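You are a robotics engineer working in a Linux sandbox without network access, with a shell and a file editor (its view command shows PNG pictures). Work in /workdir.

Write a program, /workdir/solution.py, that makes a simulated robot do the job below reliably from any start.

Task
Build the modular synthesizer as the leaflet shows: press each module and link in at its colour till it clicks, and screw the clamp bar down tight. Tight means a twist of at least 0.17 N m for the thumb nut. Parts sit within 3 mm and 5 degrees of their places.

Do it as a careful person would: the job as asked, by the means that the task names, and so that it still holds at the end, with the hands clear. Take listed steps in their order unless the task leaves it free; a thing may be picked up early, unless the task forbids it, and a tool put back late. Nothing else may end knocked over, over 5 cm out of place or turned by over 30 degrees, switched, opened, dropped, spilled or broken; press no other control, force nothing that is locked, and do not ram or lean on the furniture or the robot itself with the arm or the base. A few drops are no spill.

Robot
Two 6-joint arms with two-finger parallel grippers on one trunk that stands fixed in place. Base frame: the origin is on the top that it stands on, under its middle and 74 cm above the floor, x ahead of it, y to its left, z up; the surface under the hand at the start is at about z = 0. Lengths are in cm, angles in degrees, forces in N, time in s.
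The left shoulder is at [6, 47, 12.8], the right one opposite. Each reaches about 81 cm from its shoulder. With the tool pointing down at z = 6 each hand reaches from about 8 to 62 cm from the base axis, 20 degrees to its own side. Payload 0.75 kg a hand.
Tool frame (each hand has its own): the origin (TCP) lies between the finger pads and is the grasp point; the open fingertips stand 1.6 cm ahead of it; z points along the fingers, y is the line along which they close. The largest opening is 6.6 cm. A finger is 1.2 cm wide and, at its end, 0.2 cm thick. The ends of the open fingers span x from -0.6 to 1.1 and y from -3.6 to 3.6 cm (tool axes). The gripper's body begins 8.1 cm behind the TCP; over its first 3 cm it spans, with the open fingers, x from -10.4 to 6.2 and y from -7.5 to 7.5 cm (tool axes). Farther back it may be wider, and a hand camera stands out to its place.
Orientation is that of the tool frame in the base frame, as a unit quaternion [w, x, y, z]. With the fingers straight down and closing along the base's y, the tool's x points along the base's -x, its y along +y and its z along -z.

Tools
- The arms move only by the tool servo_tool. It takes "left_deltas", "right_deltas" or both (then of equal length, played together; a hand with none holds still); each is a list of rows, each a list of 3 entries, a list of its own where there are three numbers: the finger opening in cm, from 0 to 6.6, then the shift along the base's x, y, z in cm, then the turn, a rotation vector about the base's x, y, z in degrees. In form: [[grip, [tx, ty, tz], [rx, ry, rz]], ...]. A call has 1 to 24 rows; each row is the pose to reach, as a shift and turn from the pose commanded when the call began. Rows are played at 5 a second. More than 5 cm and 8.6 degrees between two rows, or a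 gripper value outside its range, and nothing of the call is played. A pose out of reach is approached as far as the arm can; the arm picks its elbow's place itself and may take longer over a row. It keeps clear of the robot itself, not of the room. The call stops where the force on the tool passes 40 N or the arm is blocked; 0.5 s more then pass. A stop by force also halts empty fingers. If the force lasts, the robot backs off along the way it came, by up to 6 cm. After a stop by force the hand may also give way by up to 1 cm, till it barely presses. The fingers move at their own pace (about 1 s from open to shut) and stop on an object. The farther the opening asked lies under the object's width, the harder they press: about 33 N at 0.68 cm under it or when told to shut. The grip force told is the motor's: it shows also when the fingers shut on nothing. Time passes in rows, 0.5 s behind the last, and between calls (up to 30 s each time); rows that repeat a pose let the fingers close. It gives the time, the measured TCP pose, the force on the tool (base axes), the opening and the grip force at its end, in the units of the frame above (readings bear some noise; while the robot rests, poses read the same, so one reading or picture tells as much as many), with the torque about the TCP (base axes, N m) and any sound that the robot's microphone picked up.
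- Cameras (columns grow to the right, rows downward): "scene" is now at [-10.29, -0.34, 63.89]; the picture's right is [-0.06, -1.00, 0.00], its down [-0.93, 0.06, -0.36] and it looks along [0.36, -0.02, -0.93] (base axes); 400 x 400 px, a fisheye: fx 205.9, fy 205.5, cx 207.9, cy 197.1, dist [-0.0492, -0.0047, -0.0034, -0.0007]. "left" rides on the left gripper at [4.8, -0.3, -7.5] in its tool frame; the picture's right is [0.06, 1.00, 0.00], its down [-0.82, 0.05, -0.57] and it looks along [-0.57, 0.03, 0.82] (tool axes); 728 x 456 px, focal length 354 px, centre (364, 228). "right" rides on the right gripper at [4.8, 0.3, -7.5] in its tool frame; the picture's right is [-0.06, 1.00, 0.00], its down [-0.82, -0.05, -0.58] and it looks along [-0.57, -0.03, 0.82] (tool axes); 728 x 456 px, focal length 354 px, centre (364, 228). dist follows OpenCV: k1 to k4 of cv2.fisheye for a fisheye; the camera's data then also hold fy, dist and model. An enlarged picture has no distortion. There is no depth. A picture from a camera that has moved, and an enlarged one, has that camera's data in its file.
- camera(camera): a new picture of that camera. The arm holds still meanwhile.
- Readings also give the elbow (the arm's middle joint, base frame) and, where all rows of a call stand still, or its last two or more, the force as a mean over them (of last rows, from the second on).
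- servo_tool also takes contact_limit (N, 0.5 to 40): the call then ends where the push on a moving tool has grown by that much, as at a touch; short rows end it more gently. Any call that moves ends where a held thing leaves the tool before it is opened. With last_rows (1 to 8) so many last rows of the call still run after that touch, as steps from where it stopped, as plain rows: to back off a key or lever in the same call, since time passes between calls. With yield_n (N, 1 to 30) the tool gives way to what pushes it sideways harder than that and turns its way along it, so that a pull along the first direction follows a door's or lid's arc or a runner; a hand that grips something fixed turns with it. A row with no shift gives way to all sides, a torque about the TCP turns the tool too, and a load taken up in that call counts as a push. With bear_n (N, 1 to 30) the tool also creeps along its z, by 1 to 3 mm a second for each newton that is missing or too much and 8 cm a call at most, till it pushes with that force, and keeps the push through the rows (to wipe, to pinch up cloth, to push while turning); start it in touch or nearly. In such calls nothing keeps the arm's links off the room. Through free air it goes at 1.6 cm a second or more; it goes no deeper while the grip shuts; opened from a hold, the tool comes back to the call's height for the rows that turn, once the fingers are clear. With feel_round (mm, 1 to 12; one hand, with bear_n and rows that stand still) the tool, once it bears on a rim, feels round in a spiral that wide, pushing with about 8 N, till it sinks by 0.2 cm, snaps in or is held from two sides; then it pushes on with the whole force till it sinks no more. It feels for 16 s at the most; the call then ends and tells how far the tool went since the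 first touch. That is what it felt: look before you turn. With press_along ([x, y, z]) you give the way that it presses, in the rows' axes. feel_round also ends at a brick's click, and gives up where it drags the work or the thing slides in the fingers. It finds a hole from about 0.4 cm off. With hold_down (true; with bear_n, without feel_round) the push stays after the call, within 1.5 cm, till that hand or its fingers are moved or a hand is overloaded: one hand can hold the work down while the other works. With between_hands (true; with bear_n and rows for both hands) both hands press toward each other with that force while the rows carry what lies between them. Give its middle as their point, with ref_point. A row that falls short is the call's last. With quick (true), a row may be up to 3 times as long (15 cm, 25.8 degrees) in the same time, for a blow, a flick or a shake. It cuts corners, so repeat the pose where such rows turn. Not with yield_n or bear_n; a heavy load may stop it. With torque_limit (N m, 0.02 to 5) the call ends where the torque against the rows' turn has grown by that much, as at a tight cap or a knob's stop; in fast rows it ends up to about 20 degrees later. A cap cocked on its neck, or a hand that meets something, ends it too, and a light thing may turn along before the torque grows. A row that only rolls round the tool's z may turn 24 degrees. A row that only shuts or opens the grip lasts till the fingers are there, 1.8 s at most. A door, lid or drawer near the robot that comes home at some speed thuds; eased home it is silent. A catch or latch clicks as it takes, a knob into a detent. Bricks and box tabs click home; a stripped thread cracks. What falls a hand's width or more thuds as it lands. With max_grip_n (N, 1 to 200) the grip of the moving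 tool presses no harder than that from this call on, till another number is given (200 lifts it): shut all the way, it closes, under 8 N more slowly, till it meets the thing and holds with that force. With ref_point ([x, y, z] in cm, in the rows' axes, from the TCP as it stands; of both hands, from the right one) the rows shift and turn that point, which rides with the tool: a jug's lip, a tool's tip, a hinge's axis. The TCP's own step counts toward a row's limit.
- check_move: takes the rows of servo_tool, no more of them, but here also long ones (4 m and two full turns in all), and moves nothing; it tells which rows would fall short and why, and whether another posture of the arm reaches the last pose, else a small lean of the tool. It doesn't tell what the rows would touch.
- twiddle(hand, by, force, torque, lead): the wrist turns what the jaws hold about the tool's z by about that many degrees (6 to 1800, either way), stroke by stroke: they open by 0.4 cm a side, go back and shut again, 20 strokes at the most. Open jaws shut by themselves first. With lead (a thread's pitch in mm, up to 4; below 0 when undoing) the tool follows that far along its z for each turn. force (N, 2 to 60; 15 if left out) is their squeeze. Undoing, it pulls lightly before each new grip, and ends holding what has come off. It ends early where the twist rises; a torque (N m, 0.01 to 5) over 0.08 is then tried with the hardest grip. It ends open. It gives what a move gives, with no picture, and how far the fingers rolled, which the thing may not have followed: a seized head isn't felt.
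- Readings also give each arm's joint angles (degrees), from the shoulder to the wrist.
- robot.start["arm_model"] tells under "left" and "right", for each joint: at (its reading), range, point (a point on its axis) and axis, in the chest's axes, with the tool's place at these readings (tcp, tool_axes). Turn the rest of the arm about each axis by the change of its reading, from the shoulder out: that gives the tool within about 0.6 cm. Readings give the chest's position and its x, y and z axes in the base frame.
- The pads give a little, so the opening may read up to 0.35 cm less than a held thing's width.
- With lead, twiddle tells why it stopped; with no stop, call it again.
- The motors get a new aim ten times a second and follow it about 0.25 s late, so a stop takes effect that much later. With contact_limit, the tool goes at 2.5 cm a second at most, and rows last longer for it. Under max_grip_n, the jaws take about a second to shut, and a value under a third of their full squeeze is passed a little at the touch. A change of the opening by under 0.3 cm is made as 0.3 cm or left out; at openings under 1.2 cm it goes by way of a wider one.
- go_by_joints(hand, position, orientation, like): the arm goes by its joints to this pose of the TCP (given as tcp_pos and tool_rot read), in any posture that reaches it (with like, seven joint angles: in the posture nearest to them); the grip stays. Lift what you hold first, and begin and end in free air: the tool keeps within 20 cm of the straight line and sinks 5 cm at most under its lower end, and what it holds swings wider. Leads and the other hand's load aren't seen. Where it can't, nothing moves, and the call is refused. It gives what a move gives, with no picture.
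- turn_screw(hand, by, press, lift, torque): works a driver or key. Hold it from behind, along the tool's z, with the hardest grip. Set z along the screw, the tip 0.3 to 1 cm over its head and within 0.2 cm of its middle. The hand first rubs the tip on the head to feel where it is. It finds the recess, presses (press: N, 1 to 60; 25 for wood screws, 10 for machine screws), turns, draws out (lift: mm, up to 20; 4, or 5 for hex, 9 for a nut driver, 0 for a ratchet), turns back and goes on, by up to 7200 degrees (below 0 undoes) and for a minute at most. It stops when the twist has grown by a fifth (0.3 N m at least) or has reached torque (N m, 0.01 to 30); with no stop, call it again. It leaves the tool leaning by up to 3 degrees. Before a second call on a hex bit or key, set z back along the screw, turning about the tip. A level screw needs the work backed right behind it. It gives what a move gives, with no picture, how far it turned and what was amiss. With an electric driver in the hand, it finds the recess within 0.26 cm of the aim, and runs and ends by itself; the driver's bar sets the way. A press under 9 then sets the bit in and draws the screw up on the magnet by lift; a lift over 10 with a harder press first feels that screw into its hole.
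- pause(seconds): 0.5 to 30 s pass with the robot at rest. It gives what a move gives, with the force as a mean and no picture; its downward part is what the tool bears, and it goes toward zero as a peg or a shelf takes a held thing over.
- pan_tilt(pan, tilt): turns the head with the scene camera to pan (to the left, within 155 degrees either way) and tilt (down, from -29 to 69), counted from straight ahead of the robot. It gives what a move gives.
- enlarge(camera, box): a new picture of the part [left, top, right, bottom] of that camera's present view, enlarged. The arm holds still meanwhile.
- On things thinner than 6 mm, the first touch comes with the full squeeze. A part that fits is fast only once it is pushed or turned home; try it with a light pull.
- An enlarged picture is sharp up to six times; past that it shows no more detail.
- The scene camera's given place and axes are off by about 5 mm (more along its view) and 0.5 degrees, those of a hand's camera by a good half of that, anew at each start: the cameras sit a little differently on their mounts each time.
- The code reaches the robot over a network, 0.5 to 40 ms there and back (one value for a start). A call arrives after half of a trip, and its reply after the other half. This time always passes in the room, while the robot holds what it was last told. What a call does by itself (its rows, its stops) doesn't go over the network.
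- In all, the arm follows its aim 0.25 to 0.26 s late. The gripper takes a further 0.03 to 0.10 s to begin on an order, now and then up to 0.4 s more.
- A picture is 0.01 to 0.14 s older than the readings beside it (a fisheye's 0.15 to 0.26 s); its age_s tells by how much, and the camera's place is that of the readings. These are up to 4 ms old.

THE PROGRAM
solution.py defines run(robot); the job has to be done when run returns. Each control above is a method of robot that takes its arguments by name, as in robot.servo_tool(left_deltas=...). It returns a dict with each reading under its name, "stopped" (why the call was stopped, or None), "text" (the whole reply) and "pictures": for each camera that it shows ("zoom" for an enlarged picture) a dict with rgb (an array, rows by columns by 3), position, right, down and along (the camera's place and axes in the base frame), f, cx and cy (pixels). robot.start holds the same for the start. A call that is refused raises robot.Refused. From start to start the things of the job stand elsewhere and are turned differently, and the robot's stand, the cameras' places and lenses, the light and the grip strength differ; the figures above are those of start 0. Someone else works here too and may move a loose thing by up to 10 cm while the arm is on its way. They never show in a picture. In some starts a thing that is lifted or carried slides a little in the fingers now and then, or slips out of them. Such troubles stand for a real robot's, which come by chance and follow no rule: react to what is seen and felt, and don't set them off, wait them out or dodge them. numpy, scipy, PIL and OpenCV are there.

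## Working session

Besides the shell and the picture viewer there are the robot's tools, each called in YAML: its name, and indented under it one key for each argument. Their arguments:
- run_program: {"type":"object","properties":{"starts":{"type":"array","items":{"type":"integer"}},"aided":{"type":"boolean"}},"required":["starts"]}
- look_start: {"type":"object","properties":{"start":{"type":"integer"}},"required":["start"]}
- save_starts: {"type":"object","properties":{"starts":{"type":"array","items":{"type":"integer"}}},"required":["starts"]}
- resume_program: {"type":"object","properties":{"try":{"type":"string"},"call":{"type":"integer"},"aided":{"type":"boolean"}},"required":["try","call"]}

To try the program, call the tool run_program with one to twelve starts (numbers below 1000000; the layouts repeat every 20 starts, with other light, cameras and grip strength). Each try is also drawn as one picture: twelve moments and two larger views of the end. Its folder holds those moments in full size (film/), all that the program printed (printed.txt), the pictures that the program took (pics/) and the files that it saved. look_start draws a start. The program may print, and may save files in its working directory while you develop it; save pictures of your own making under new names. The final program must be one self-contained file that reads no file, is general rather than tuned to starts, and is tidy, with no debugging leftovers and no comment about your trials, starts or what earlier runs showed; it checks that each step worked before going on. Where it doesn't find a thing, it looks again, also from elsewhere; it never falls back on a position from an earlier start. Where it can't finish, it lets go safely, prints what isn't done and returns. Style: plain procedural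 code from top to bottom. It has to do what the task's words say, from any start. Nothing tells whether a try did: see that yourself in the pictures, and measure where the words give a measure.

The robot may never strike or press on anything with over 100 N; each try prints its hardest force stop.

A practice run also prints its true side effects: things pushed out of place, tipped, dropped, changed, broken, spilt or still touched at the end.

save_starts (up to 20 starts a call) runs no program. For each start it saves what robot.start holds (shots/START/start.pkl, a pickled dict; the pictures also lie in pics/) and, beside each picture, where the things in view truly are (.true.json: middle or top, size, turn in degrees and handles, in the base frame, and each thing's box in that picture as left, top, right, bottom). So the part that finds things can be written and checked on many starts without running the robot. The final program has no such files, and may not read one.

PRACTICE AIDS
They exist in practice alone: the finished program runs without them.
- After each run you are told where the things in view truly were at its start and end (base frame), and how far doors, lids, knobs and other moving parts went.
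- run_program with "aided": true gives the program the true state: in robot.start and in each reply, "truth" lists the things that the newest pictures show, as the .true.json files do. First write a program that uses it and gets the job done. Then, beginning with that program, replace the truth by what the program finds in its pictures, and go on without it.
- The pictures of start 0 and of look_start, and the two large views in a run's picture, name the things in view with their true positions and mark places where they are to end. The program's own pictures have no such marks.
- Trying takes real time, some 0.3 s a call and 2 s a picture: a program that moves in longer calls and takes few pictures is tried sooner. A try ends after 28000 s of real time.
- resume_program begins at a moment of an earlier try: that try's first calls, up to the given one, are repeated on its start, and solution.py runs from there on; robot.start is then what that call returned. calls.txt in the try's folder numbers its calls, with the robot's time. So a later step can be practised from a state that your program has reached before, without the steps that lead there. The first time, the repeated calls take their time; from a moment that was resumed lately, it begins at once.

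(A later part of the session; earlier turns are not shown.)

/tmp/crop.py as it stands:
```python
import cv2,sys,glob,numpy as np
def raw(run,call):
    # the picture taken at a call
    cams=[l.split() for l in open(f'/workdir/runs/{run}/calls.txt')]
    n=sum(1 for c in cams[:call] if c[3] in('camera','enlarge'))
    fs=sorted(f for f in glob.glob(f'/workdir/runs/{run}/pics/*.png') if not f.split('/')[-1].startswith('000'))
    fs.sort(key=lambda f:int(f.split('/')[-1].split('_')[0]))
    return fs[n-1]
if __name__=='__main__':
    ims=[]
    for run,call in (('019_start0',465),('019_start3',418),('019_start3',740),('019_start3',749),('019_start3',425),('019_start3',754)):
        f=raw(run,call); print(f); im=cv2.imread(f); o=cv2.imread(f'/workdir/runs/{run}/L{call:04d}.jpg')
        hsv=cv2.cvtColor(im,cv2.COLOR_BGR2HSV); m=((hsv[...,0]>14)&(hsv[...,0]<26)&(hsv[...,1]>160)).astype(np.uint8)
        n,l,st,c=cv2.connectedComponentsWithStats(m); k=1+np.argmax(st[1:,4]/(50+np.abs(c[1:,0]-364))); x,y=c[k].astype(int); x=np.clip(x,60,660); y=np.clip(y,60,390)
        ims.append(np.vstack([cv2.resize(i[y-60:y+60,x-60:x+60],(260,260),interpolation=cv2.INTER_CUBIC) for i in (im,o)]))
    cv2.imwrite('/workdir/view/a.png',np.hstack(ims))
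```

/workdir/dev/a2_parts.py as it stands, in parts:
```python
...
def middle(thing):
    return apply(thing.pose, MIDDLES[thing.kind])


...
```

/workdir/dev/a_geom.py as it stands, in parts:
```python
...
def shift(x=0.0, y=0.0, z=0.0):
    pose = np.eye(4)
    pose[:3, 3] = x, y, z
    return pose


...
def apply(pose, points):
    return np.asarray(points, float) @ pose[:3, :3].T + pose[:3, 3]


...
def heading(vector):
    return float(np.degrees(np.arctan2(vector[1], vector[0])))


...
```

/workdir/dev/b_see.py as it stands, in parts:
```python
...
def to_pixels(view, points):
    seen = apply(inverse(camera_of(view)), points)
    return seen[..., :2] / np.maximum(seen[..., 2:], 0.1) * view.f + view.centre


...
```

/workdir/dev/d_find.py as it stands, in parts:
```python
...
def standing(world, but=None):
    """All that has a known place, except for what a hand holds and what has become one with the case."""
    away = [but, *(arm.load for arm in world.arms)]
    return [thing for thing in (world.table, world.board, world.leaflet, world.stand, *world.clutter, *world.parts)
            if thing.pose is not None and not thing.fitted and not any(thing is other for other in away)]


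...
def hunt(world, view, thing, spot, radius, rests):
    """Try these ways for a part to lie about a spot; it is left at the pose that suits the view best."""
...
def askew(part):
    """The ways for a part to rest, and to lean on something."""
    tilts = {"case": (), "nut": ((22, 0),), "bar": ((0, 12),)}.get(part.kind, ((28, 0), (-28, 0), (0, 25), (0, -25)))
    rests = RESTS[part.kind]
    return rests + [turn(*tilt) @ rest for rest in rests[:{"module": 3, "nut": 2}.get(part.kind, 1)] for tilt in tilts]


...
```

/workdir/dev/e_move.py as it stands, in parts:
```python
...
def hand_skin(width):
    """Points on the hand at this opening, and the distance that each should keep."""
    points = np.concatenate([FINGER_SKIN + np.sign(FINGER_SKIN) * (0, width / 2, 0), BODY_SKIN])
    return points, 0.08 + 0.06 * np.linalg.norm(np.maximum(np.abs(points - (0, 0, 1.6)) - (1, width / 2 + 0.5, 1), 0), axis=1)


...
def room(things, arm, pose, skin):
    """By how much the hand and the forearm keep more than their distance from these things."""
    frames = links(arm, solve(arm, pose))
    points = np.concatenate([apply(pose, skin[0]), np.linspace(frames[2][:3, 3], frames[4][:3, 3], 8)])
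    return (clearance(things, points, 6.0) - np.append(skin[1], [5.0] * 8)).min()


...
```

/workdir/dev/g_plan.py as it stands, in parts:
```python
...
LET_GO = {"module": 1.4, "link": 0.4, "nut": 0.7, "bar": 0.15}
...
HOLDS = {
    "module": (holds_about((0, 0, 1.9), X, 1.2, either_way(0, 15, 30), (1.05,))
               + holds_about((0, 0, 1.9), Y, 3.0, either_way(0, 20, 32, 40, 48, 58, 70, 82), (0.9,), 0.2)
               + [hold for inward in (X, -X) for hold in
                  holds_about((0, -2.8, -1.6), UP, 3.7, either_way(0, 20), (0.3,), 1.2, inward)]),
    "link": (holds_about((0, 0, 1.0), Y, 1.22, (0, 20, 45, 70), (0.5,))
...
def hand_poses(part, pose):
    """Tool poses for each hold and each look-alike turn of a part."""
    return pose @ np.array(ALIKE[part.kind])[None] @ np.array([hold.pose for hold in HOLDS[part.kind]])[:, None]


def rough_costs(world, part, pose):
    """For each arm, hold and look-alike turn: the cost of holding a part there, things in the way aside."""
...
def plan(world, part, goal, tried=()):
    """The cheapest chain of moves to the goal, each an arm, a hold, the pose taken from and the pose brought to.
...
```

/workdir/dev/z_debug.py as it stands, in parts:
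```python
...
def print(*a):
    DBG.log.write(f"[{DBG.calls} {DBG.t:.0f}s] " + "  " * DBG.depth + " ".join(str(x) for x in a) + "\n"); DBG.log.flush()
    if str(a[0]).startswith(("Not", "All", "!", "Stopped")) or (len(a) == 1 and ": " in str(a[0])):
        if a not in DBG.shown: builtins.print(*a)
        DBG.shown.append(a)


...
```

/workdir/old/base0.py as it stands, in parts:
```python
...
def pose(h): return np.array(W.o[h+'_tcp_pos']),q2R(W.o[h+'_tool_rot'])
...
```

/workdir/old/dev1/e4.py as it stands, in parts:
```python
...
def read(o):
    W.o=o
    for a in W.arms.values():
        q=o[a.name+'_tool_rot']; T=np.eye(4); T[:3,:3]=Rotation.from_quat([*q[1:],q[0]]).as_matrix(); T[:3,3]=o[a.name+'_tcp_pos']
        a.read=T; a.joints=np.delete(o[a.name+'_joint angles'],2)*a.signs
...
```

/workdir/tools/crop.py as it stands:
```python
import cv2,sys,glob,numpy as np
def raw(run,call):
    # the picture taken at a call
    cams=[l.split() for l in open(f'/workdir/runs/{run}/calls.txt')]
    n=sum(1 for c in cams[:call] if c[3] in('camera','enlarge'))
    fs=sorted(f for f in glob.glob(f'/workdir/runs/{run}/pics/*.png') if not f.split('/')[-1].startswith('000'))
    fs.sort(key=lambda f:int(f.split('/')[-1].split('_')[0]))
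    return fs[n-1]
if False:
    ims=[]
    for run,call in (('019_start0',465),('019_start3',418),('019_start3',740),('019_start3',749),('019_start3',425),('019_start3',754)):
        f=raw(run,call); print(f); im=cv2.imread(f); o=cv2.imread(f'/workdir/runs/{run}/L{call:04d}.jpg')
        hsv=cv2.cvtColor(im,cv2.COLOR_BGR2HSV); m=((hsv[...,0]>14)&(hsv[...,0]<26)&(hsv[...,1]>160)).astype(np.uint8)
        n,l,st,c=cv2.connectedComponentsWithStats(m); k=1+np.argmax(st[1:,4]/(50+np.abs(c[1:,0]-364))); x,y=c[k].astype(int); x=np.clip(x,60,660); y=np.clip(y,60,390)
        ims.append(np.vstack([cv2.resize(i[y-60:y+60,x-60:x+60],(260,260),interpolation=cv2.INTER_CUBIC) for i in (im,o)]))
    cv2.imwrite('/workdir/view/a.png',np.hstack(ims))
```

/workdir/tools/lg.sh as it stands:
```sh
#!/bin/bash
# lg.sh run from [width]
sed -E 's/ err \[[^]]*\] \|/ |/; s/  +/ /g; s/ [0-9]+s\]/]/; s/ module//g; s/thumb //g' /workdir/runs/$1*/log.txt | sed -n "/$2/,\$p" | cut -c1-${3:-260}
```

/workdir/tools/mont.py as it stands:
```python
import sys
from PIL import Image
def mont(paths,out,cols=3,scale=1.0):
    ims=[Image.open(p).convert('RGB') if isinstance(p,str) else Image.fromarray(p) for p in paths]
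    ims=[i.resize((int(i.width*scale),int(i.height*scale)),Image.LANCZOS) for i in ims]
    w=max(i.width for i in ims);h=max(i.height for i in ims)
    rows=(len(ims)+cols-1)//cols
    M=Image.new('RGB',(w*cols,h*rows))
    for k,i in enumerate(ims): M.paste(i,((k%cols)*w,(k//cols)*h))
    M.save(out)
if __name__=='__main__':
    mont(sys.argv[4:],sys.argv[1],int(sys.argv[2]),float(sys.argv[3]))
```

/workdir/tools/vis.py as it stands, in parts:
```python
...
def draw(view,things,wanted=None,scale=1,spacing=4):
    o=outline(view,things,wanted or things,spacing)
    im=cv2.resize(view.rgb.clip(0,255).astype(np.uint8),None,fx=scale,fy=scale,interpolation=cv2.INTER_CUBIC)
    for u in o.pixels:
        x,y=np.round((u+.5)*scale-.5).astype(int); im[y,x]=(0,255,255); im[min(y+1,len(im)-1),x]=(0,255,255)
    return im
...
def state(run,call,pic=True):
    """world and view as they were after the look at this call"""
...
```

```bash
cd /workdir; python3 /tmp/t11.py module | grep -v "^$" | awk '{n=split($0,a,":"); m=split(a[n],b," "); if (m>1) print}' | cut -c1-200; python3 /tmp/t11.py module | grep -c rel; python3 /tmp/t11.py bar | grep -v "^$"| cut -c1-200; python3 /tmp/t11.py nut | grep -v "^$"| cut -c1-230; tools/lg.sh 022_start9 "fit_part left" 200 | grep "HEAD\|LOWER\|relief\|plan" | head -16
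```

```text
021_start0 whi  r w3.0 l48 (40/48)  rel [-0.04 -0.03 -0.08] tilt 0/0 car -0.02 0.01 -0.18 -0.23 -0.27 -0.24 : 1.91 0.46
022_start0 pin  r w3.0 l48 (41/48)  rel [-0.09  0.08  0.13] tilt 0/1 car -0.06 -0.03 -0.28 1.18 1.05 0.82 : 1.95 2.02 1.96 0.13
022_start13 whi  l w1.2 l0 (0/0)  rel [-0.07  0.06  0.09] tilt 0/1 car 0.03 0.01 0.3 -0.55 0.53 -0.13 : 1.99 1.93 1.92 0.19
022_start17 whi  l w3.0 l-20 (20/20)  rel [ 0.05 -0.07  0.09] tilt 0/1 car 0.12 -0.02 -0.17 0.55 -0.74 0.51 : 1.46 0.23
022_start18 ora  r w3.0 l40 (47/40)  rel [-0.03 -0.08  0.03] tilt 0/1 car -0.03 0.04 -0.1 0.01 0.99 -0.27 : 1.83 1.96 0.54
022_start9 pin  r w3.0 l40 (47/40)  rel [-0.08  0.05  0.38] tilt 0/1 car -0.28 -0.02 0.07 -0.06 1.81 0.22 : 2.01 0.22
64
021_start0 cla  r w1.4 l-15 (14/15)  rel [ 0.03  0.09 -0.15] tilt 0/2 car 0.34 -0.01 0.24 0.3 -2.41 0.15 : -0.13
021_start3 cla  r w1.4 l0 (2/0)  rel [ 0.5   0.04 -0.1 ] tilt 0/1 car -0.14 -0. -0.08 -0.5 -1.35 0.32 : 1.89 1.98 -0.15
021_start5 cla  r w1.4 l0 (1/0)  rel [-0.23  0.    0.05] tilt 0/0 car 0.39 0.01 0.01 0.06 -0.66 -0.09 : -0.06
021_start7 cla  r w1.4 l-15 (15/15)  rel [ 0.04 -0.04 -0.08] tilt 0/0 car 0.12 0. 0.03 0.39 -2.79 0.01 : 1.9 1.95 -0.1
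021_start8 cla  r w1.4 l0 (1/0)  rel [-0.4   0.07 -0.03] tilt 1/1 car 0.21 0.01 -0.1 -0.03 -1.8 -0.11 : -0.13
021_start9 cla  r w1.4 l0 (1/0)  rel [0.16 0.01 0.  ] tilt 1/1 car 0.25 -0.01 -0.14 0.29 -1.81 -0.14 : 0.04
022_start0 cla  r w1.4 l-15 (14/15)  rel [-0.03  0.09 -0.08] tilt 0/1 car 0.27 -0. 0.11 0.15 -2.71 0.06 : -0.08
022_start11 cla  r w1.4 l-15 (14/15)  rel [-0.02  0.02 -0.05] tilt 0/1 car 0.31 -0. 0.15 0.14 -2.61 -0.12 : 1.9 -0.07
022_start13 cla  r w1.4 l-15 (21/15)  rel [ 0.7   0.02 -0.14] tilt 0/1 car -0.11 -0.01 -0.01 -0.08 0.12 0.42 : 1.94 1.95 1.95 1.94 1.91 1.92 0.13
022_start14 cla  r w1.4 l-15 (15/15)  rel [-0.07  0.01  0.  ] tilt 0/0 car -0.2 0.01 -0.03 -0.09 0.42 0. : 1.97 -0.04
022_start15 cla  r w1.4 l-15 (14/15)  rel [-0.03  0.02 -0.05] tilt 0/2 car 0.18 -0. 0.1 -0.16 -3.07 -0.02 : 1.8 -0.13
022_start16 cla  r w1.4 l0 (1/0)  rel [ 0.08 -0.02 -0.07] tilt 0/0 car 0.22 0. -0.14 0.39 0.22 0.15 : -0.14
022_start17 cla  r w1.4 l0 (2/0)  rel [-0.15  0.04 -0.08] tilt 0/1 car 0.39 0.01 -0.06 -0.99 -1.79 -0.05 : -0.18
022_start18 cla  r w1.4 l-15 (14/15)  rel [-0.16 -0.01 -0.03] tilt 0/1 car 0.22 0.01 0.05 -0.39 -2.83 -0.14 : 1.99 -0.09
022_start19 cla  l w1.4 l-15 (20/15)  rel [ 0.3   0.05 -0.37] tilt 0/1 car -0.33 0.05 0.12 -1.44 -1.9 -0.59 : -0.17
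022_start7 cla  r w1.4 l-15 (15/15)  rel [-0.04  0.04 -0.03] tilt 0/1 car 0.1 0.01 0.25 0.06 -2.69 -0.04 : -0.16
022_start9 cla  r w1.4 l0 (1/0)  rel [ 0.13  0.09 -0.15] tilt 0/0 car 0.13 0.01 -0.07 -0.79 -1.69 -0.06 : -0.15
021_start0 lef  l w2.5 l0 (3/0)  rel [ 0.17 -0.03  0.  ] tilt 1/0 car -0.1 0.02 0.02 -0.57 -0.25 0.2 : -0.23
021_start0 rig  r w2.5 l0 (1/0)  rel [ 0.03 -0.09  0.31] tilt 0/2 car -0.02 -0.02 -0.12 0.71 2.19 0.35 : 0.07
021_start3 lef  l w2.5 l0 (0/0)  rel [-0.09 -0.04  0.17] tilt 0/2 car 0.11 0.03 -0.16 -1.85 1.36 1.77 : -0.12
021_start3 rig  r w2.5 l0 (0/0)  rel [-0.02  0.1   0.18] tilt 0/1 car 0.02 0. -0.08 0.65 0.42 -0.58 : -0.12
021_start5 lef  l w2.5 l0 (2/0)  rel [-0.07 -0.03  0.17] tilt 0/1 car -0.01 -0.02 -0.12 0.07 -0.61 -0.6 : -0.02
021_start5 rig  r w2.5 l0 (1/0)  rel [0.14 0.01 0.36] tilt 1/1 car -0.01 0.01 -0.15 -0.42 -0.08 0.54 : 0.12
021_start7 lef  l w2.5 l0 (1/0)  rel [-0.11  0.01  0.29] tilt 0/1 car -0.07 0.01 -0.11 -1.39 0.04 -1.71 : 0.59 0.05
021_start7 rig  r w2.5 l0 (1/0)  rel [0.08 0.03 0.2 ] tilt 1/1 car -0.01 0.02 -0.01 -0.03 1.17 0.56 : 0.03
021_start8 lef  l w2.5 l0 (0/0)  rel [-0.08  0.08  0.16] tilt 1/1 car -0.01 0. -0.05 0.47 0.4 -0.31 : 0.3
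021_start8 rig  r w2.5 l0 (1/0)  rel [-0.04 -0.11  0.3 ] tilt 0/0 car 0.1 -0. -0.01 0.54 -0.16 0.42 : 0.07
021_start9 lef  l w2.5 l0 (0/0)  rel [-0.01 -0.01  0.27] tilt 0/0 car -0.07 -0. -0.15 0.24 0.26 -0.61 : 0.72 -0.1
021_start9 rig  r w2.5 l0 (2/0)  rel [-0.05  0.01  0.21] tilt 1/1 car 0.03 -0.02 0.09 1.65 0.67 -0.17 : -0.04
022_start0 lef  l w2.5 l0 (2/0)  rel [-0.14 -0.19  0.1 ] tilt 0/2 car -0.01 0.01 0.01 -1. 0.11 -0.2 : -0.12
022_start0 rig  r w2.5 l0 (0/0)  rel [0.01 0.09 0.19] tilt 1/3 car 0.01 -0.02 -0.13 1.64 1.36 -0.18 : -0.04
022_start11 lef  l w2.5 l0 (2/0)  rel [-0.07 -0.07  0.27] tilt 0/1 car -0.06 -0.02 -0.17 0.31 0.39 0.99 : 0.03
022_start11 rig  r w2.5 l0 (13/0)  rel [-0.12  0.    0.26] tilt 1/2 car 0.03 -0.01 -0.14 1.86 2.57 -0.54 : -0.05
022_start13 lef  r w2.5 l0 (1/0)  rel [-0.14  0.09  0.36] tilt 0/2 car -0.04 0.02 0.02 -2.04 2.79 -0.26 : 0.11
022_start13 rig  l w2.5 l0 (2/0)  rel [-0.07 -0.14  0.42] tilt 1/2 car -0.13 0.01 0.03 -0.71 0.62 -0.27 : 0.17
022_start14 lef  l w2.5 l0 (2/0)  rel [ 0.   -0.01  0.3 ] tilt 0/1 car -0.06 0.01 0.06 -0.79 0.8 0.66 : 0.03
022_start15 lef  l w2.5 l0 (0/0)  rel [-0.   -0.05  0.22] tilt 1/1 car -0.08 -0.03 -0.15 0.72 -0.53 -0.58 : -0.12
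022_start15 rig  r w2.5 l0 (1/0)  rel [-0.    0.04  0.14] tilt 0/3 car 0.14 -0.01 -0.2 1.22 -1.42 0.28 : -0.08
022_start16 lef  l w2.5 l0 (0/0)  rel [0.09 0.11 0.2 ] tilt 1/1 car -0.01 0.01 -0.14 -1.44 0.27 1.05 : 0.71 0.23
022_start16 rig  r w2.5 l0 (13/0)  rel [-0.12 -0.13  0.33] tilt 0/1 car -0.08 -0.02 -0.19 0.83 1.08 -0.81 : 0.02
022_start17 lef  l w2.5 l0 (1/0)  rel [-0.06  0.03 -0.03] tilt 0/2 car -0.03 0.01 -0.15 -0.37 0.27 -0.53 : 0.12
022_start17 rig  r w2.5 l0 (3/0)  rel [-0.05 -0.09  0.4 ] tilt 0/0 car -0.03 -0.02 -0.05 1.01 -0.16 -1.43 : 0.63 0.78 0.13
022_start18 lef  l w2.5 l0 (2/0)  rel [-0.01 -0.03  0.13] tilt 0/1 car -0.02 -0. -0.1 -1.31 0.68 -0.86 : -0.15
022_start18 rig  r w2.5 l0 (0/0)  rel [-0.16  0.05  0.21] tilt 0/3 car 0.07 -0.02 -0.01 1.66 1.6 -1.26 : -0.05
022_start19 lef  l w2.5 l0 (1/0)  rel [-0.08 -0.12  0.26] tilt 1/2 car -0.04 -0.05 -0.02 2.5 -0.47 -0.17 : 0.79 0.11
022_start7 lef  l w2.5 l0 (0/0)  rel [-0.07 -0.1   0.22] tilt 1/1 car 0.11 0.02 -0.09 -1.92 0.23 -0.39 : -0.06
022_start7 rig  r w2.5 l0 (1/0)  rel [-0.02 -0.02  0.26] tilt 1/2 car -0.06 -0.02 -0.15 2.29 -0.02 -1.5 : 0.06
022_start9 lef  l w2.5 l0 (1/0)  rel [-0.05  0.11  0.19] tilt 0/0 car -0.02 0.02 -0.04 -0.45 -0.92 -0.97 : 0.72 0.68 0.7 0.69 0.64 0.71 0.61 0.65 0.64 0.65 0.68 0.66 0.67 0.66
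022_start9 lef  l w2.5 l0 (1/0)  rel [-0.1  -0.02  0.15] tilt 1/1 car -0.02 0.01 -0.08 0.33 0.36 -0.18 : 0.66 0.7 0.65 -0.09
022_start9 rig  r w2.5 l0 (3/0)  rel [-0.08 -0.    0.21] tilt 0/1 car -0.02 -0.02 0.12 1.43 5. -0.51 : -0.08
[540] relief 0.02
[540] relief 0.02
[540] plan r w2.5 l0 (2/0) from [ 17.42 -20.43 0.02] t2 to [11. 0. 0.01] > l w2.5 l0 (0/0) from [11. 0. 0.01] t0 to [39.85 2.05 7.22]
[564] LOWER left nut -0.25 [ 0.04 -0.08] F 3.2
[569] relief 0.02
[569] relief 0.02
[569] plan l w2.5 l0 (1/0) from [10.95 -0.14 -0.07] t1 to [39.85 2.12 7.22]
[602] HEAD left nut [-0. -0.] 8/0.75 case 813/0.76 err [0.84 0.29 0.2 ] tilt 0/0 err [ 0.85 0.17 -1.18] tilt 0/0
[612] LOWER left nut 0.72 [-0.06 0.03] F -4.5
[614] HEAD left nut [ 0. -0.] 8/0.50 case 817/0.73 err [0.81 0.38 0.11] tilt 1/1 err [ 0.85 0.2 -1.18] tilt 0/0
[620] LOWER left nut 0.68 [-0.01 -0.14] F -1.5
[623] HEAD left nut [-0. -0.] 7/0.71 case 820/0.73 err [0.85 0.31 0.2 ] tilt 0/1 err [ 0.86 0.18 -1.18] tilt 0/0
[630] LOWER left nut 0.7 [-0.03 0.06] F -4.4
[635] HEAD left nut [-0. -0.] 7/0.71 case 822/0.74 err [0.87 0.34 0.2 ] tilt 0/0 err [ 0.86 0.2 -1.18] tilt 0/0
[645] LOWER left nut 0.69 [0.23 0.2 ] F -4.8
[647] HEAD left nut [0. 0.] 10/0.80 case 808/0.76 err [0.84 0.36 0.08] tilt 0/1 err [ 0.87 0.34 -1.18] tilt 0/0
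```

```bash
cd /workdir; tools/lg.sh 022_start9 "^\[590\]\|^\[59[0-9]\]" 250 | grep "HEAD\|LOWER\|settle\|MISH" | head -56 | sed -E 's/tilt [0-9]+\/[0-9]+//g; s/left nut //' | cut -c1-130; ls runs/022_start9/ | grep "^[LH]06[0-3]" | tr '\n' ' '
```

```text
[596] settle left [-0.1 -0.03 -0.32 -0.01 0.36 0.01] [ 13.2 -17.2 2.2]
[602] HEAD [-0. -0.] 8/0.75 case 813/0.76 err [0.84 0.29 0.2 ]  err [ 0.85 0.17 -1.18] 
[612] LOWER 0.72 [-0.06 0.03] F -4.5
[614] HEAD [ 0. -0.] 8/0.50 case 817/0.73 err [0.81 0.38 0.11]  err [ 0.85 0.2 -1.18] 
[620] LOWER 0.68 [-0.01 -0.14] F -1.5
[623] HEAD [-0. -0.] 7/0.71 case 820/0.73 err [0.85 0.31 0.2 ]  err [ 0.86 0.18 -1.18] 
[630] LOWER 0.7 [-0.03 0.06] F -4.4
[630] settle left [-0.14 -0. 0.08 0.39 0.41 -0.18] [-4.9 7.1 -4.4]
[635] HEAD [-0. -0.] 7/0.71 case 822/0.74 err [0.87 0.34 0.2 ]  err [ 0.86 0.2 -1.18] 
[645] LOWER 0.69 [0.23 0.2 ] F -4.8
[645] settle left [-0.06 -0.26 0.2 0.67 0.28 -0.29] [-2.6 3.7 -4.8]
[647] HEAD [0. 0.] 10/0.80 case 808/0.76 err [0.84 0.36 0.08]  err [ 0.87 0.34 -1.18] 
[653] LOWER 0.64 [0.01 0.24] F -5.0
[654] settle left [-0.03 -0.08 -0.29 0.28 0. -0.11] [-10.2 15. -3.6]
[658] HEAD [-0. -0.] 7/0.71 case 818/0.75 err [0.79 0.32 0.28]  err [ 0.86 0.22 -1.18] 
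[666] LOWER 0.71 [-0.01 0.1 ] F -3.5
[666] settle left [ 0.07 0.07 0.34 0.13 0.09 -0.01] [-10.9 14.8 -3.5]
[673] settle left [ 0.03 -0.07 0.28 -0.18 -0.02 0.09] [ 12.9 -16.6 1.4]
[675] HEAD [0. 0.] 8/0.88 case 802/0.73 err [0.8 0.29 0.14]  err [ 0.88 0.33 -1.18] 
[683] LOWER 0.61 [-0.2 0.08] F -4.2
[683] settle left [-0.14 0.05 0.2 0.18 0.45 0.31] [-5.4 7.8 -4.2]
[685] HEAD [0. 0.] 8/0.75 case 816/0.72 err [0.79 0.31 0.16]  err [ 0.87 0.36 -1.18] 
[694] LOWER 0.65 [0.04 0.23] F -3.2
[695] settle left [ 0.11 -0.17 0.09 -0.48 0.15 0.17] [-11. 15.3 -3.4]
[699] HEAD [-0. -0.] 4/1.00 case 814/0.76 err [0.75 0.42 0.12]  err [ 0.86 0.38 -1.18] 
[708] LOWER 0.64 [-0.06 0.11] F -3.1
[708] settle left [-0.2 -0.22 -0.15 0.64 0.21 0.07] [-9.1 10.7 -3.1]
[713] HEAD [-0. 0.] 7/0.71 case 816/0.74 err [0.71 0.34 0.2 ]  err [ 0.84 0.33 -1.18] 
[721] LOWER 0.65 [-0.04 -0.02] F -0.1
[722] settle left [ 0.1 -0.14 0.27 -0.37 -0.12 0.12] [-2.6 3.9 -0.8]
[729] HEAD [-0. 0.] 8/0.62 case 822/0.72 err [0.75 0.4 0.19]  err [ 0.84 0.33 -1.18] 
[737] LOWER 0.68 [-0.03 0.01] F -4.0
[737] settle left [-0.09 0.25 -0.21 0.48 0.04 0.03] [-6.4 7.5 -4. ]
[742] HEAD [-0. -0.] 4/0.75 case 817/0.76 err [0.69 0.34 0.21]  err [ 0.81 0.3 -1.18] 
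[750] LOWER 0.66 [-0.03 0.06] F 0.2
[751] settle left [ 0.18 -0.22 0.38 -0.6 -0.4 -0.2 ] [-10.3 15.4 -4.4]
[755] HEAD [-0. 0.] 7/0.86 case 821/0.74 err [0.74 0.36 0.19]  err [ 0.8 0.37 -1.18] 
[765] LOWER 0.67 [-0.07 -0.03] F -4.0
[766] settle left [-0.02 0.13 0.3 -0.01 -0.17 -0.53] [ 13.7 -17.8 1.3]
[771] HEAD [-0. 0.] 7/0.86 case 820/0.73 err [0.66 0.33 0.22]  err [ 0.83 0.3 -1.18] 
[775] settle left [ 0.06 -0.18 0.01 -0.28 0.07 -0.28] [-5.3 7.2 -4. ]
[780] LOWER 0.66 [-0.15 -0.01] F -1.2
[780] MISHAP it won't go in
[780] MISHAP it won't go in
[794] settle left [ 0.07 0.24 -0.16 0.53 -0.02 0.24] [ 0.4 -1.5 3.5]
[801] LOWER 0.03 [-0.06 -0.21] F 4.6
[848] settle left [-0.01 0.15 0.1 -0.06 0.2 0.26] [ 12.4 -16.9 1.5]
[856] HEAD [0. 0.] 7/0.86 case 815/0.73 err [0.73 0.35 0.16]  err [ 0.83 0.34 -1.18] 
[860] settle left [ 0.18 -0.16 -0.18 -0.07 0.1 0.07] [-5. 6.9 -2.5]
[865] LOWER 0.66 [0.23 0.18] F -0.6
[865] settle left [-0.23 -0.18 0.5 0.21 -0.3 -0.27] [-4. 4. -0.6]
[872] settle left [ 0.21 -0.08 0.1 -0.44 -0.2 -0. ] [ 4.8 -6.8 -3.2]
[876] HEAD [-0. 0.] 6/0.67 case 816/0.76 err [0.76 0.3 0.14]  err [ 0.83 0.35 -1.18] 
[885] LOWER 0.7 [-0.02 0.16] F -4.4
[885] settle left [ 0.02 -0.16 0.01 0.26 0.06 0.24] [-4.8 5.3 -4.4]
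[892] HEAD [-0. 0.] 6/1.00 case 821/0.73 err [0.74 0.29 0.17]  err [ 0.83 0.32 -1.18] 
H0602.jpg H0614.jpg H0623.jpg H0635.jpg L0601.jpg L0613.jpg L0622.jpg L0631.jpg L0634.jpg 
```

```bash
cd /workdir; cat > /tmp/t12.py <<'E'
exec(open('/workdir/tools/vis.py').read())
ims=[]
for run,call in [('022_start9',c) for c in (601,613,634,674,728,770)]:
    w,arm,v=state(run,call)
    things=standing(w)+[arm.load]
    im=draw(v,things,[w.case,arm.load,w.board],scale=2,spacing=5)
    st=apply(w.case.pose,[(-9,5.7,2.55),(-9,5.7,1.2)])
    for p in to_pixels(v,st): cv2.circle(im,tuple(np.round(p*2).astype(int)),3,(255,0,0),-1)
    im=im[40:640,430:1030]
    cv2.imwrite(f'/tmp/v{call}.png',im[...,::-1]); ims.append(f'/tmp/v{call}.png')
    print(call,arm.joints,w.case.pose[:3,3],heading(w.case.pose[:3,0]),arm.errors)
os.system('cd /workdir; python3 tools/mont.py view/a.png 3 0.8 '+' '.join(ims))
E
python3 /tmp/t12.py
```

```text
601 [-53.42  47.78  38.51  -0.96  94.53 -34.48] [34.15 -6.93  5.32] -89.90599227259095 [-0.19  0.05  0.07  0.1  -0.48  2.14  0.86  0.35  0.07]
613 [-53.4   46.75  40.21  -1.13  93.22 -34.12] [34.15 -6.9   5.32] -89.91894936388152 [-0.18  0.06  0.07  0.1  -0.51  2.12  0.87  0.34  0.06]
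634 [-53.45  47.79  38.26  -0.7   94.86 -32.78] [34.17 -6.9   5.32] -89.91343400818113 [-0.19  0.06  0.07  0.1  -0.52  2.1   0.85  0.34  0.06]
674 [-53.3   47.29  39.81  -1.01  94.   -31.69] [34.18 -6.77  5.32] -89.76182744593488 [-0.26  0.09  0.09  0.5  -0.55  1.97  0.79  0.29  0.04]
728 [-53.3   46.97  39.64  -0.7   93.99 -30.61] [34.14 -6.77  5.32] -89.68344971371218 [-0.34  0.05  0.07  0.75 -0.61  1.81  0.67  0.3   0.04]
770 [-53.28  47.56  38.89  -1.24  94.74 -30.77] [34.13 -6.8   5.32] -89.66550759374309 [-0.36  0.05  0.06  0.8  -0.67  1.81  0.63  0.32  0.03]
```

View /workdir/view/a.png

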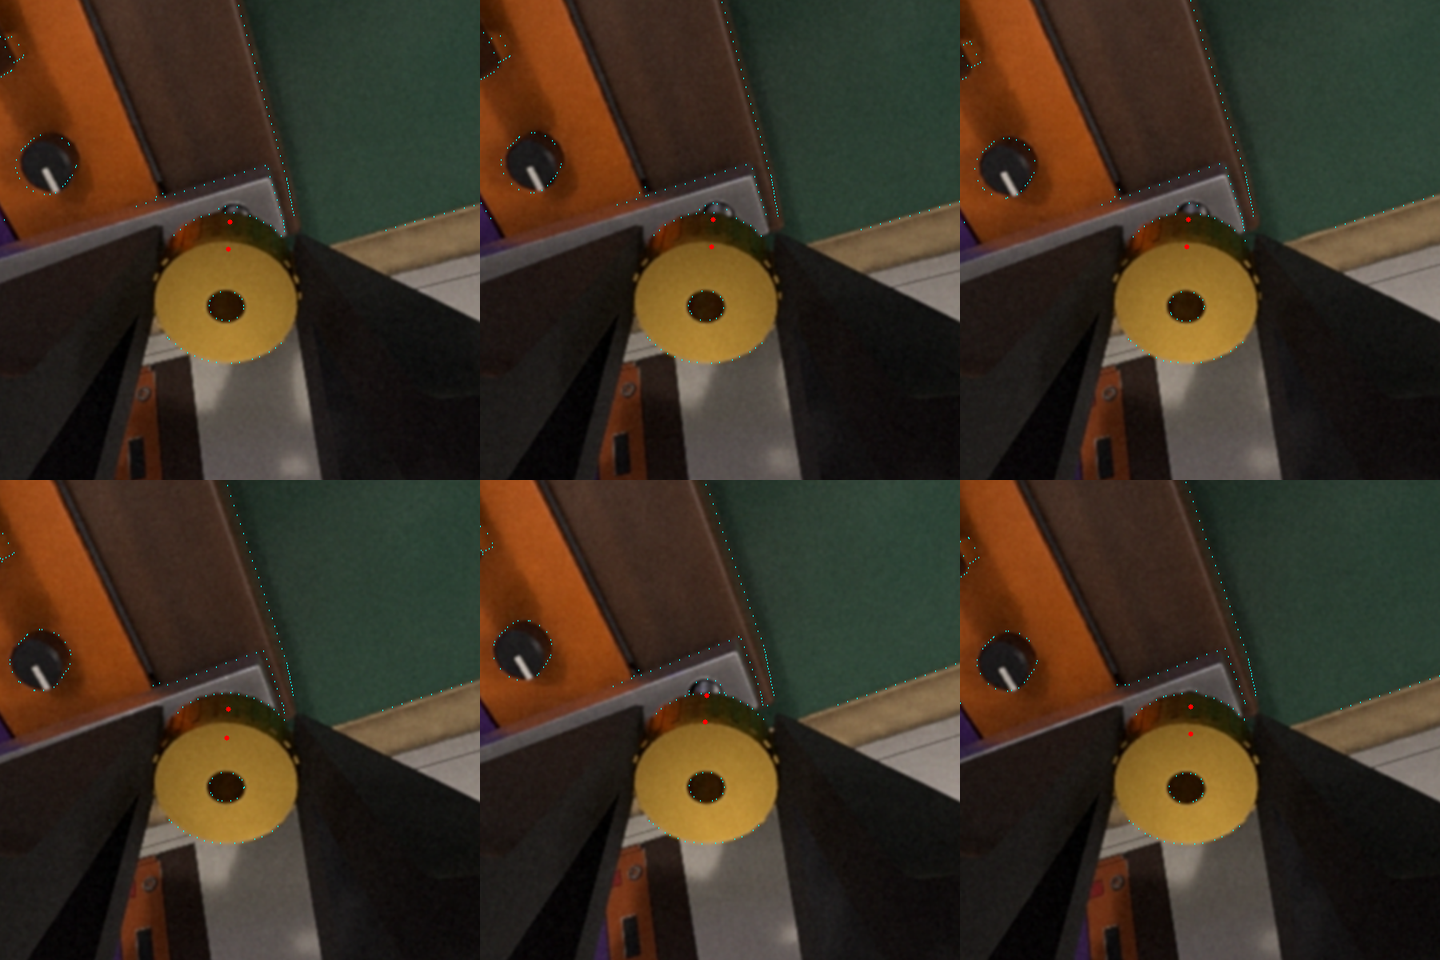

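```bash
cd /workdir; awk -F'[][]' '$2>=602 && $2<=630' runs/022_start9/moves.txt | sed -E 's/q \[[^]]*\] //; s/  +/ /g' | cut -c1-190
```

```text
[603] l n2 want [ 0.01 0.15 0.16 -0.05 -0.2 0.4 ] left [ 0.08 0.24 -0.26 -0.13 0.54 0. ] = [-0.04 0.11 -0.09 0.34 0.41 0.07] F [-3.3 3.4 0.8] w 2.34 []
[604] l n2 want [ 0.08 0.24 -0.26 -0.13 0.54 0. ] left [ 0.08 0.19 -0.35 -0.05 0.43 -0.01] = [ 0.02 0.07 -0. 0.19 0.2 0.09] F [ 3.9 -5.4 2. ] w 2.34 []
[605] l n2 want [ 0.08 0.19 -0.35 -0.05 0.43 -0.01] left [ 0.1 0.2 -0.36 0.1 -0.06 -0.1 ] = [ 0.18 -0.03 -0.01 -0.12 -0.21 0.2 ] F [-8.1 9.4 -2.4] w 2.34 []
[606] l n2 want [ 0.1 0.2 -0.36 0.1 -0.06 -0.1 ] left [-0.05 -0.02 0.07 0.18 -0.36 -0.12] = [ 0.07 -0.08 -0.02 -0.14 -0.33 0.09] F [-5.1 6.6 -0.7] w 2.34 []
[607] l n2 want [-0.05 -0.08 0.78 0.18 -1.01 -0.11] left [-0.02 0.07 -0.19 0.11 0.38 -0.08] = [-0.03 0.07 0.03 0.28 0.07 0.07] F [ 11.3 -14. 0.6] w 2.34 []
[608] l n2 want [-0.02 0.02 0.5 0.11 -0.26 -0.07] left [-0.06 0.55 -0.52 0.2 0.64 -0.01] = [-0.04 0.07 -0.26 0.66 0.24 -0.05] F [ 11.5 -16.1 2.2] w 2.34 []
[609] l n2 want [-0.06 0.51 0.13 0.2 0.02 -0. ] left [-0.06 0.59 -0.01 0.21 0.25 -0.01] = [-0.06 0.1 -0.57 0.79 0.33 -0.05] F [ 8.9 -12.1 1.8] w 2.34 []
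[610] l n2 want [-0.06 0.57 0.62 0.21 -0.36 0. ] left [-0.06 0.81 0.17 0.21 0.01 -0.01] = [-0.06 0.09 -0.88 0.92 0.42 -0.05] F [ 10.8 -14.7 5.1] w 2.34 []
[611] l n2 want [-0.06 0.8 0.77 0.21 -0.59 0. ] left [-0.02 0.93 0.61 0.13 -0.3 0.04] = [-0.08 0.14 -1.22 1.07 0.63 -0.05] F [ 3.4 -4.7 3.4] w 2.34 []
[612] l n3 want [-0.02 1.04 -1.94 0.13 2.14 -0. ] left [-0.01 1.12 -0.8 0.12 0.43 0.04] = [ 0.06 -0.03 -0.68 0.68 0.35 -0.05] F [-6.3 8.9 -4.5] w 2.34 []
[615] l n2 want [ 0.07 1.26 -1.7 -0.08 1.38 0.41] left [ 0.03 0.05 -0.25 0.13 -0.09 0.04] = [ 0.12 -0.04 0.08 -0.15 -0.28 0. ] F [-11.9 16. -3.8] w 2.34 []
[616] l n2 want [ 0.03 0.05 -0.25 0.13 -0.09 0.04] left [ 0.07 0.1 -0.31 -0.1 0.34 0.06] = [0.01 0.04 0.07 0.04 0.15 0. ] F [-10.4 12.9 -3.9] w 2.34 []
[617] l n2 want [ 0.07 0.03 0.4 -0.1 -0.31 0.07] left [-0.02 0.07 0.2 0.32 0.24 -0. ] = [-0.02 0.18 -0.18 0.6 0.06 -0.01] F [ 1.9 -2.4 3.2] w 2.34 []
[618] l n2 want [-0.02 0.02 0.89 0.32 -0.4 0.01] left [-0.01 0.18 0.13 0.32 0.2 0.11] = [ 0. 0.16 -0.25 0.6 0.06 -0.12] F [ 8.3 -12.1 8.8] w 2.34 []
[619] l n2 want [-0.01 0.15 0.79 0.32 -0.42 0.13] left [-0.02 0.09 0.9 0.32 -0.47 0.12] = [-0.01 0.17 -0.56 0.6 0.06 -0.12] F [ 1.8 -4.6 8.4] w 2.34 []
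[620] l n2 want [-0.02 0.17 -0.32 0.32 0.67 0.1 ] left [-0.05 0.19 -0.37 0.39 0.61 -0.04] = [ 0.01 0.14 0. 0.58 -0.06 -0.01] F [-7.1 6.9 -1.5] w 2.34 []
[621] l n2 want [-0.05 0.34 -1.82 0.39 1.92 -0.06] left [-0.06 0.16 -0.02 0.3 -0.11 -0.03] = [ 0.06 -0. -0.15 0.21 -0.22 -0. ] F [-11.3 14.9 -3.5] w 2.34 []
[624] l n2 want [ 0.03 0.95 -0.97 0.38 0.09 0.35] left [ 0.03 0.12 -0.04 -0.12 -0.17 -0.14] = [ 0.03 -0.06 -0.1 -0.14 0.04 0.16] F [-11.2 14.2 -3.2] w 2.34 []
[625] l n2 want [ 0.03 0.03 0.72 -0.12 -0.84 -0.13] left [ 0.03 -0.16 0.28 -0.1 0.28 0.09] = [-0.11 0.14 0.01 0.26 0.32 -0.07] F [-7. 10.6 -1.2] w 2.34 []
[626] l n2 want [ 0.03 -0.23 1. -0.1 -0.38 0.1 ] left [-0.02 -0.18 1.49 0.07 -0.59 0.07] = [-0.15 0.21 -0.6 0.62 0.38 -0.07] F [-7. 9.2 -3.7] w 2.34 []
[627] l n2 want [-0.02 -0.23 2.18 0.07 -1.23 0.08] left [ 0.01 -0.32 1.72 -0.01 -0.59 0.21] = [-0.19 0.27 -0.58 0.63 0.49 -0.18] F [ 10.6 -14. 3.7] w 2.34 []
[628] l n2 want [ 0.01 -0.36 2.38 -0.01 -1.22 0.22] left [ 0.01 0.11 1.49 -0. -0.48 0.2 ] = [-0.19 0.27 -0.89 0.9 0.68 -0.19] F [ 10.9 -13.3 6.2] w 2.34 []
[629] l n2 want [ 0.01 0.09 2.13 -0. -1.09 0.21] left [0. 0.83 0.75 0.01 0.04 0.19] = [-0.18 0.26 -1.2 1.3 0.95 -0.19] F [ 9. -13.2 6.9] w 2.34 []
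[630] l n3 want [ 0. 1. -1.88 0.01 2.5 0.15] left [ 0.02 0.95 -0.8 -0.1 0.41 0.19] = [ 0.03 -0.06 -0.52 0.39 0.42 -0.18] F [-4.9 7.1 -4.4] w 2.34 []
```

```bash
cd /workdir; python3 tools/mont.py view/a.png 2 0.9 runs/022_start15/L0978.jpg runs/022_start18/L1018.jpg; cat > /tmp/t13.py <<'E'
exec(open('/workdir/tools/vis.py').read())
for run,call,name in (('022_start15',978,'blue link'),('022_start18',1018,'yellow link')):
    w,arm,v=state(run,call); p=[p for p in w.parts if p.name==name][0]
    if '18' in run: hunt(w,v,p,np.append(middle(p)[:2],1.1),0.8,askew(p))
    print(middle(p), plan(w,p,w.case.pose@shift(z=LET_GO[p.kind])@p.seat) is None)
    c=rough_costs(w,p,p.pose); T=hand_poses(p,p.pose); R=[]
    for a,h,t in np.argwhere(np.isfinite(c)):
        hold=HOLDS['link'][h]
        for side in (1.0,0.6):
            sk=hand_skin(hold.width+side); rs=[(min(room([th],w.arms[a],T[h,t]@shift(z=z),sk) for z in (0,-3)),th.name) for th in standing(w,p)]
            R.append((round(min(rs)[0],2),min(rs)[1],side,a,hold.width,hold.lean,round(hold.cost,1),round(c[a,h,t],1)))
    for r in sorted(R,reverse=True)[:8]: print(*r)
E
python3 /tmp/t13.py
```

```text
[15.72 34.61  0.75] True
0.12 board 0.6 0 1.8 20 1.8 1.1
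0.07 board 0.6 0 1.8 20 1.5 0.9
-0.0 board 1.0 0 1.8 20 1.8 1.1
-0.04 board 1.0 0 1.8 20 1.5 0.9
-0.25 board 0.6 0 3.0 48 1.2 1.2
-0.28 stand 1.0 0 1.8 0 1.8 1.0
-0.28 stand 0.6 0 1.8 0 1.8 1.0
-0.29 stand 1.0 0 1.8 0 1.5 0.8
[20.   17.55  1.81] True
-0.02 board 1.0 0 1.8 0 1.8 0.9
-0.02 board 1.0 0 1.8 -20 1.8 1.1
-0.02 board 0.6 0 1.8 0 1.8 0.9
-0.02 board 0.6 0 1.8 -20 1.8 1.1
-0.03 board 1.0 1 3.0 130 0.8 1.3
-0.03 board 1.0 0 3.0 130 0.8 0.9
-0.03 board 0.6 1 3.0 130 0.8 1.3
-0.03 board 0.6 0 3.0 130 0.8 0.9
```

View /workdir/view/a.png

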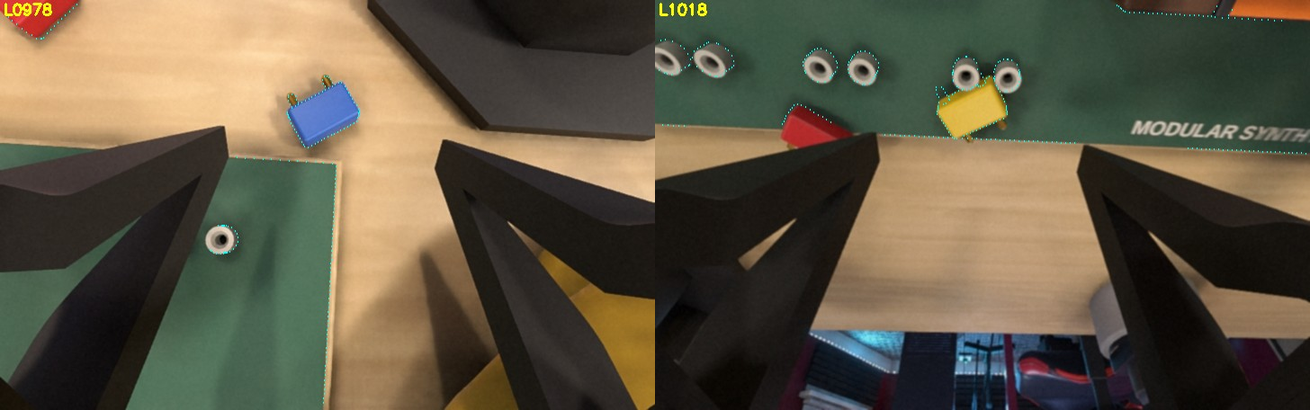

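```bash
cd /workdir; wc -l dev/*.py; cat build.sh; mkdir -p old/dev_ctx7 && cp dev/*.py old/dev_ctx7/
```

```text
  134 dev/a2_parts.py
  161 dev/a_geom.py
  223 dev/b_see.py
   55 dev/c_kin.py
  224 dev/d_find.py
  198 dev/e_move.py
  200 dev/f_look.py
  154 dev/g_plan.py
  124 dev/h2_fasten.py
  131 dev/h_handle.py
  151 dev/i_job.py
  137 dev/z_debug.py
 1892 total
#!/bin/bash
cd /workdir
F="dev/a_geom.py dev/a2_parts.py $(ls dev/[b-h]_*.py) dev/h2_fasten.py dev/i_job.py"
if [ "$1" = final ]; then cat $F > solution.py; else cat $F $1 dev/z_debug.py > solution.py; fi
python3 -m py_compile solution.py && wc -l solution.py
```

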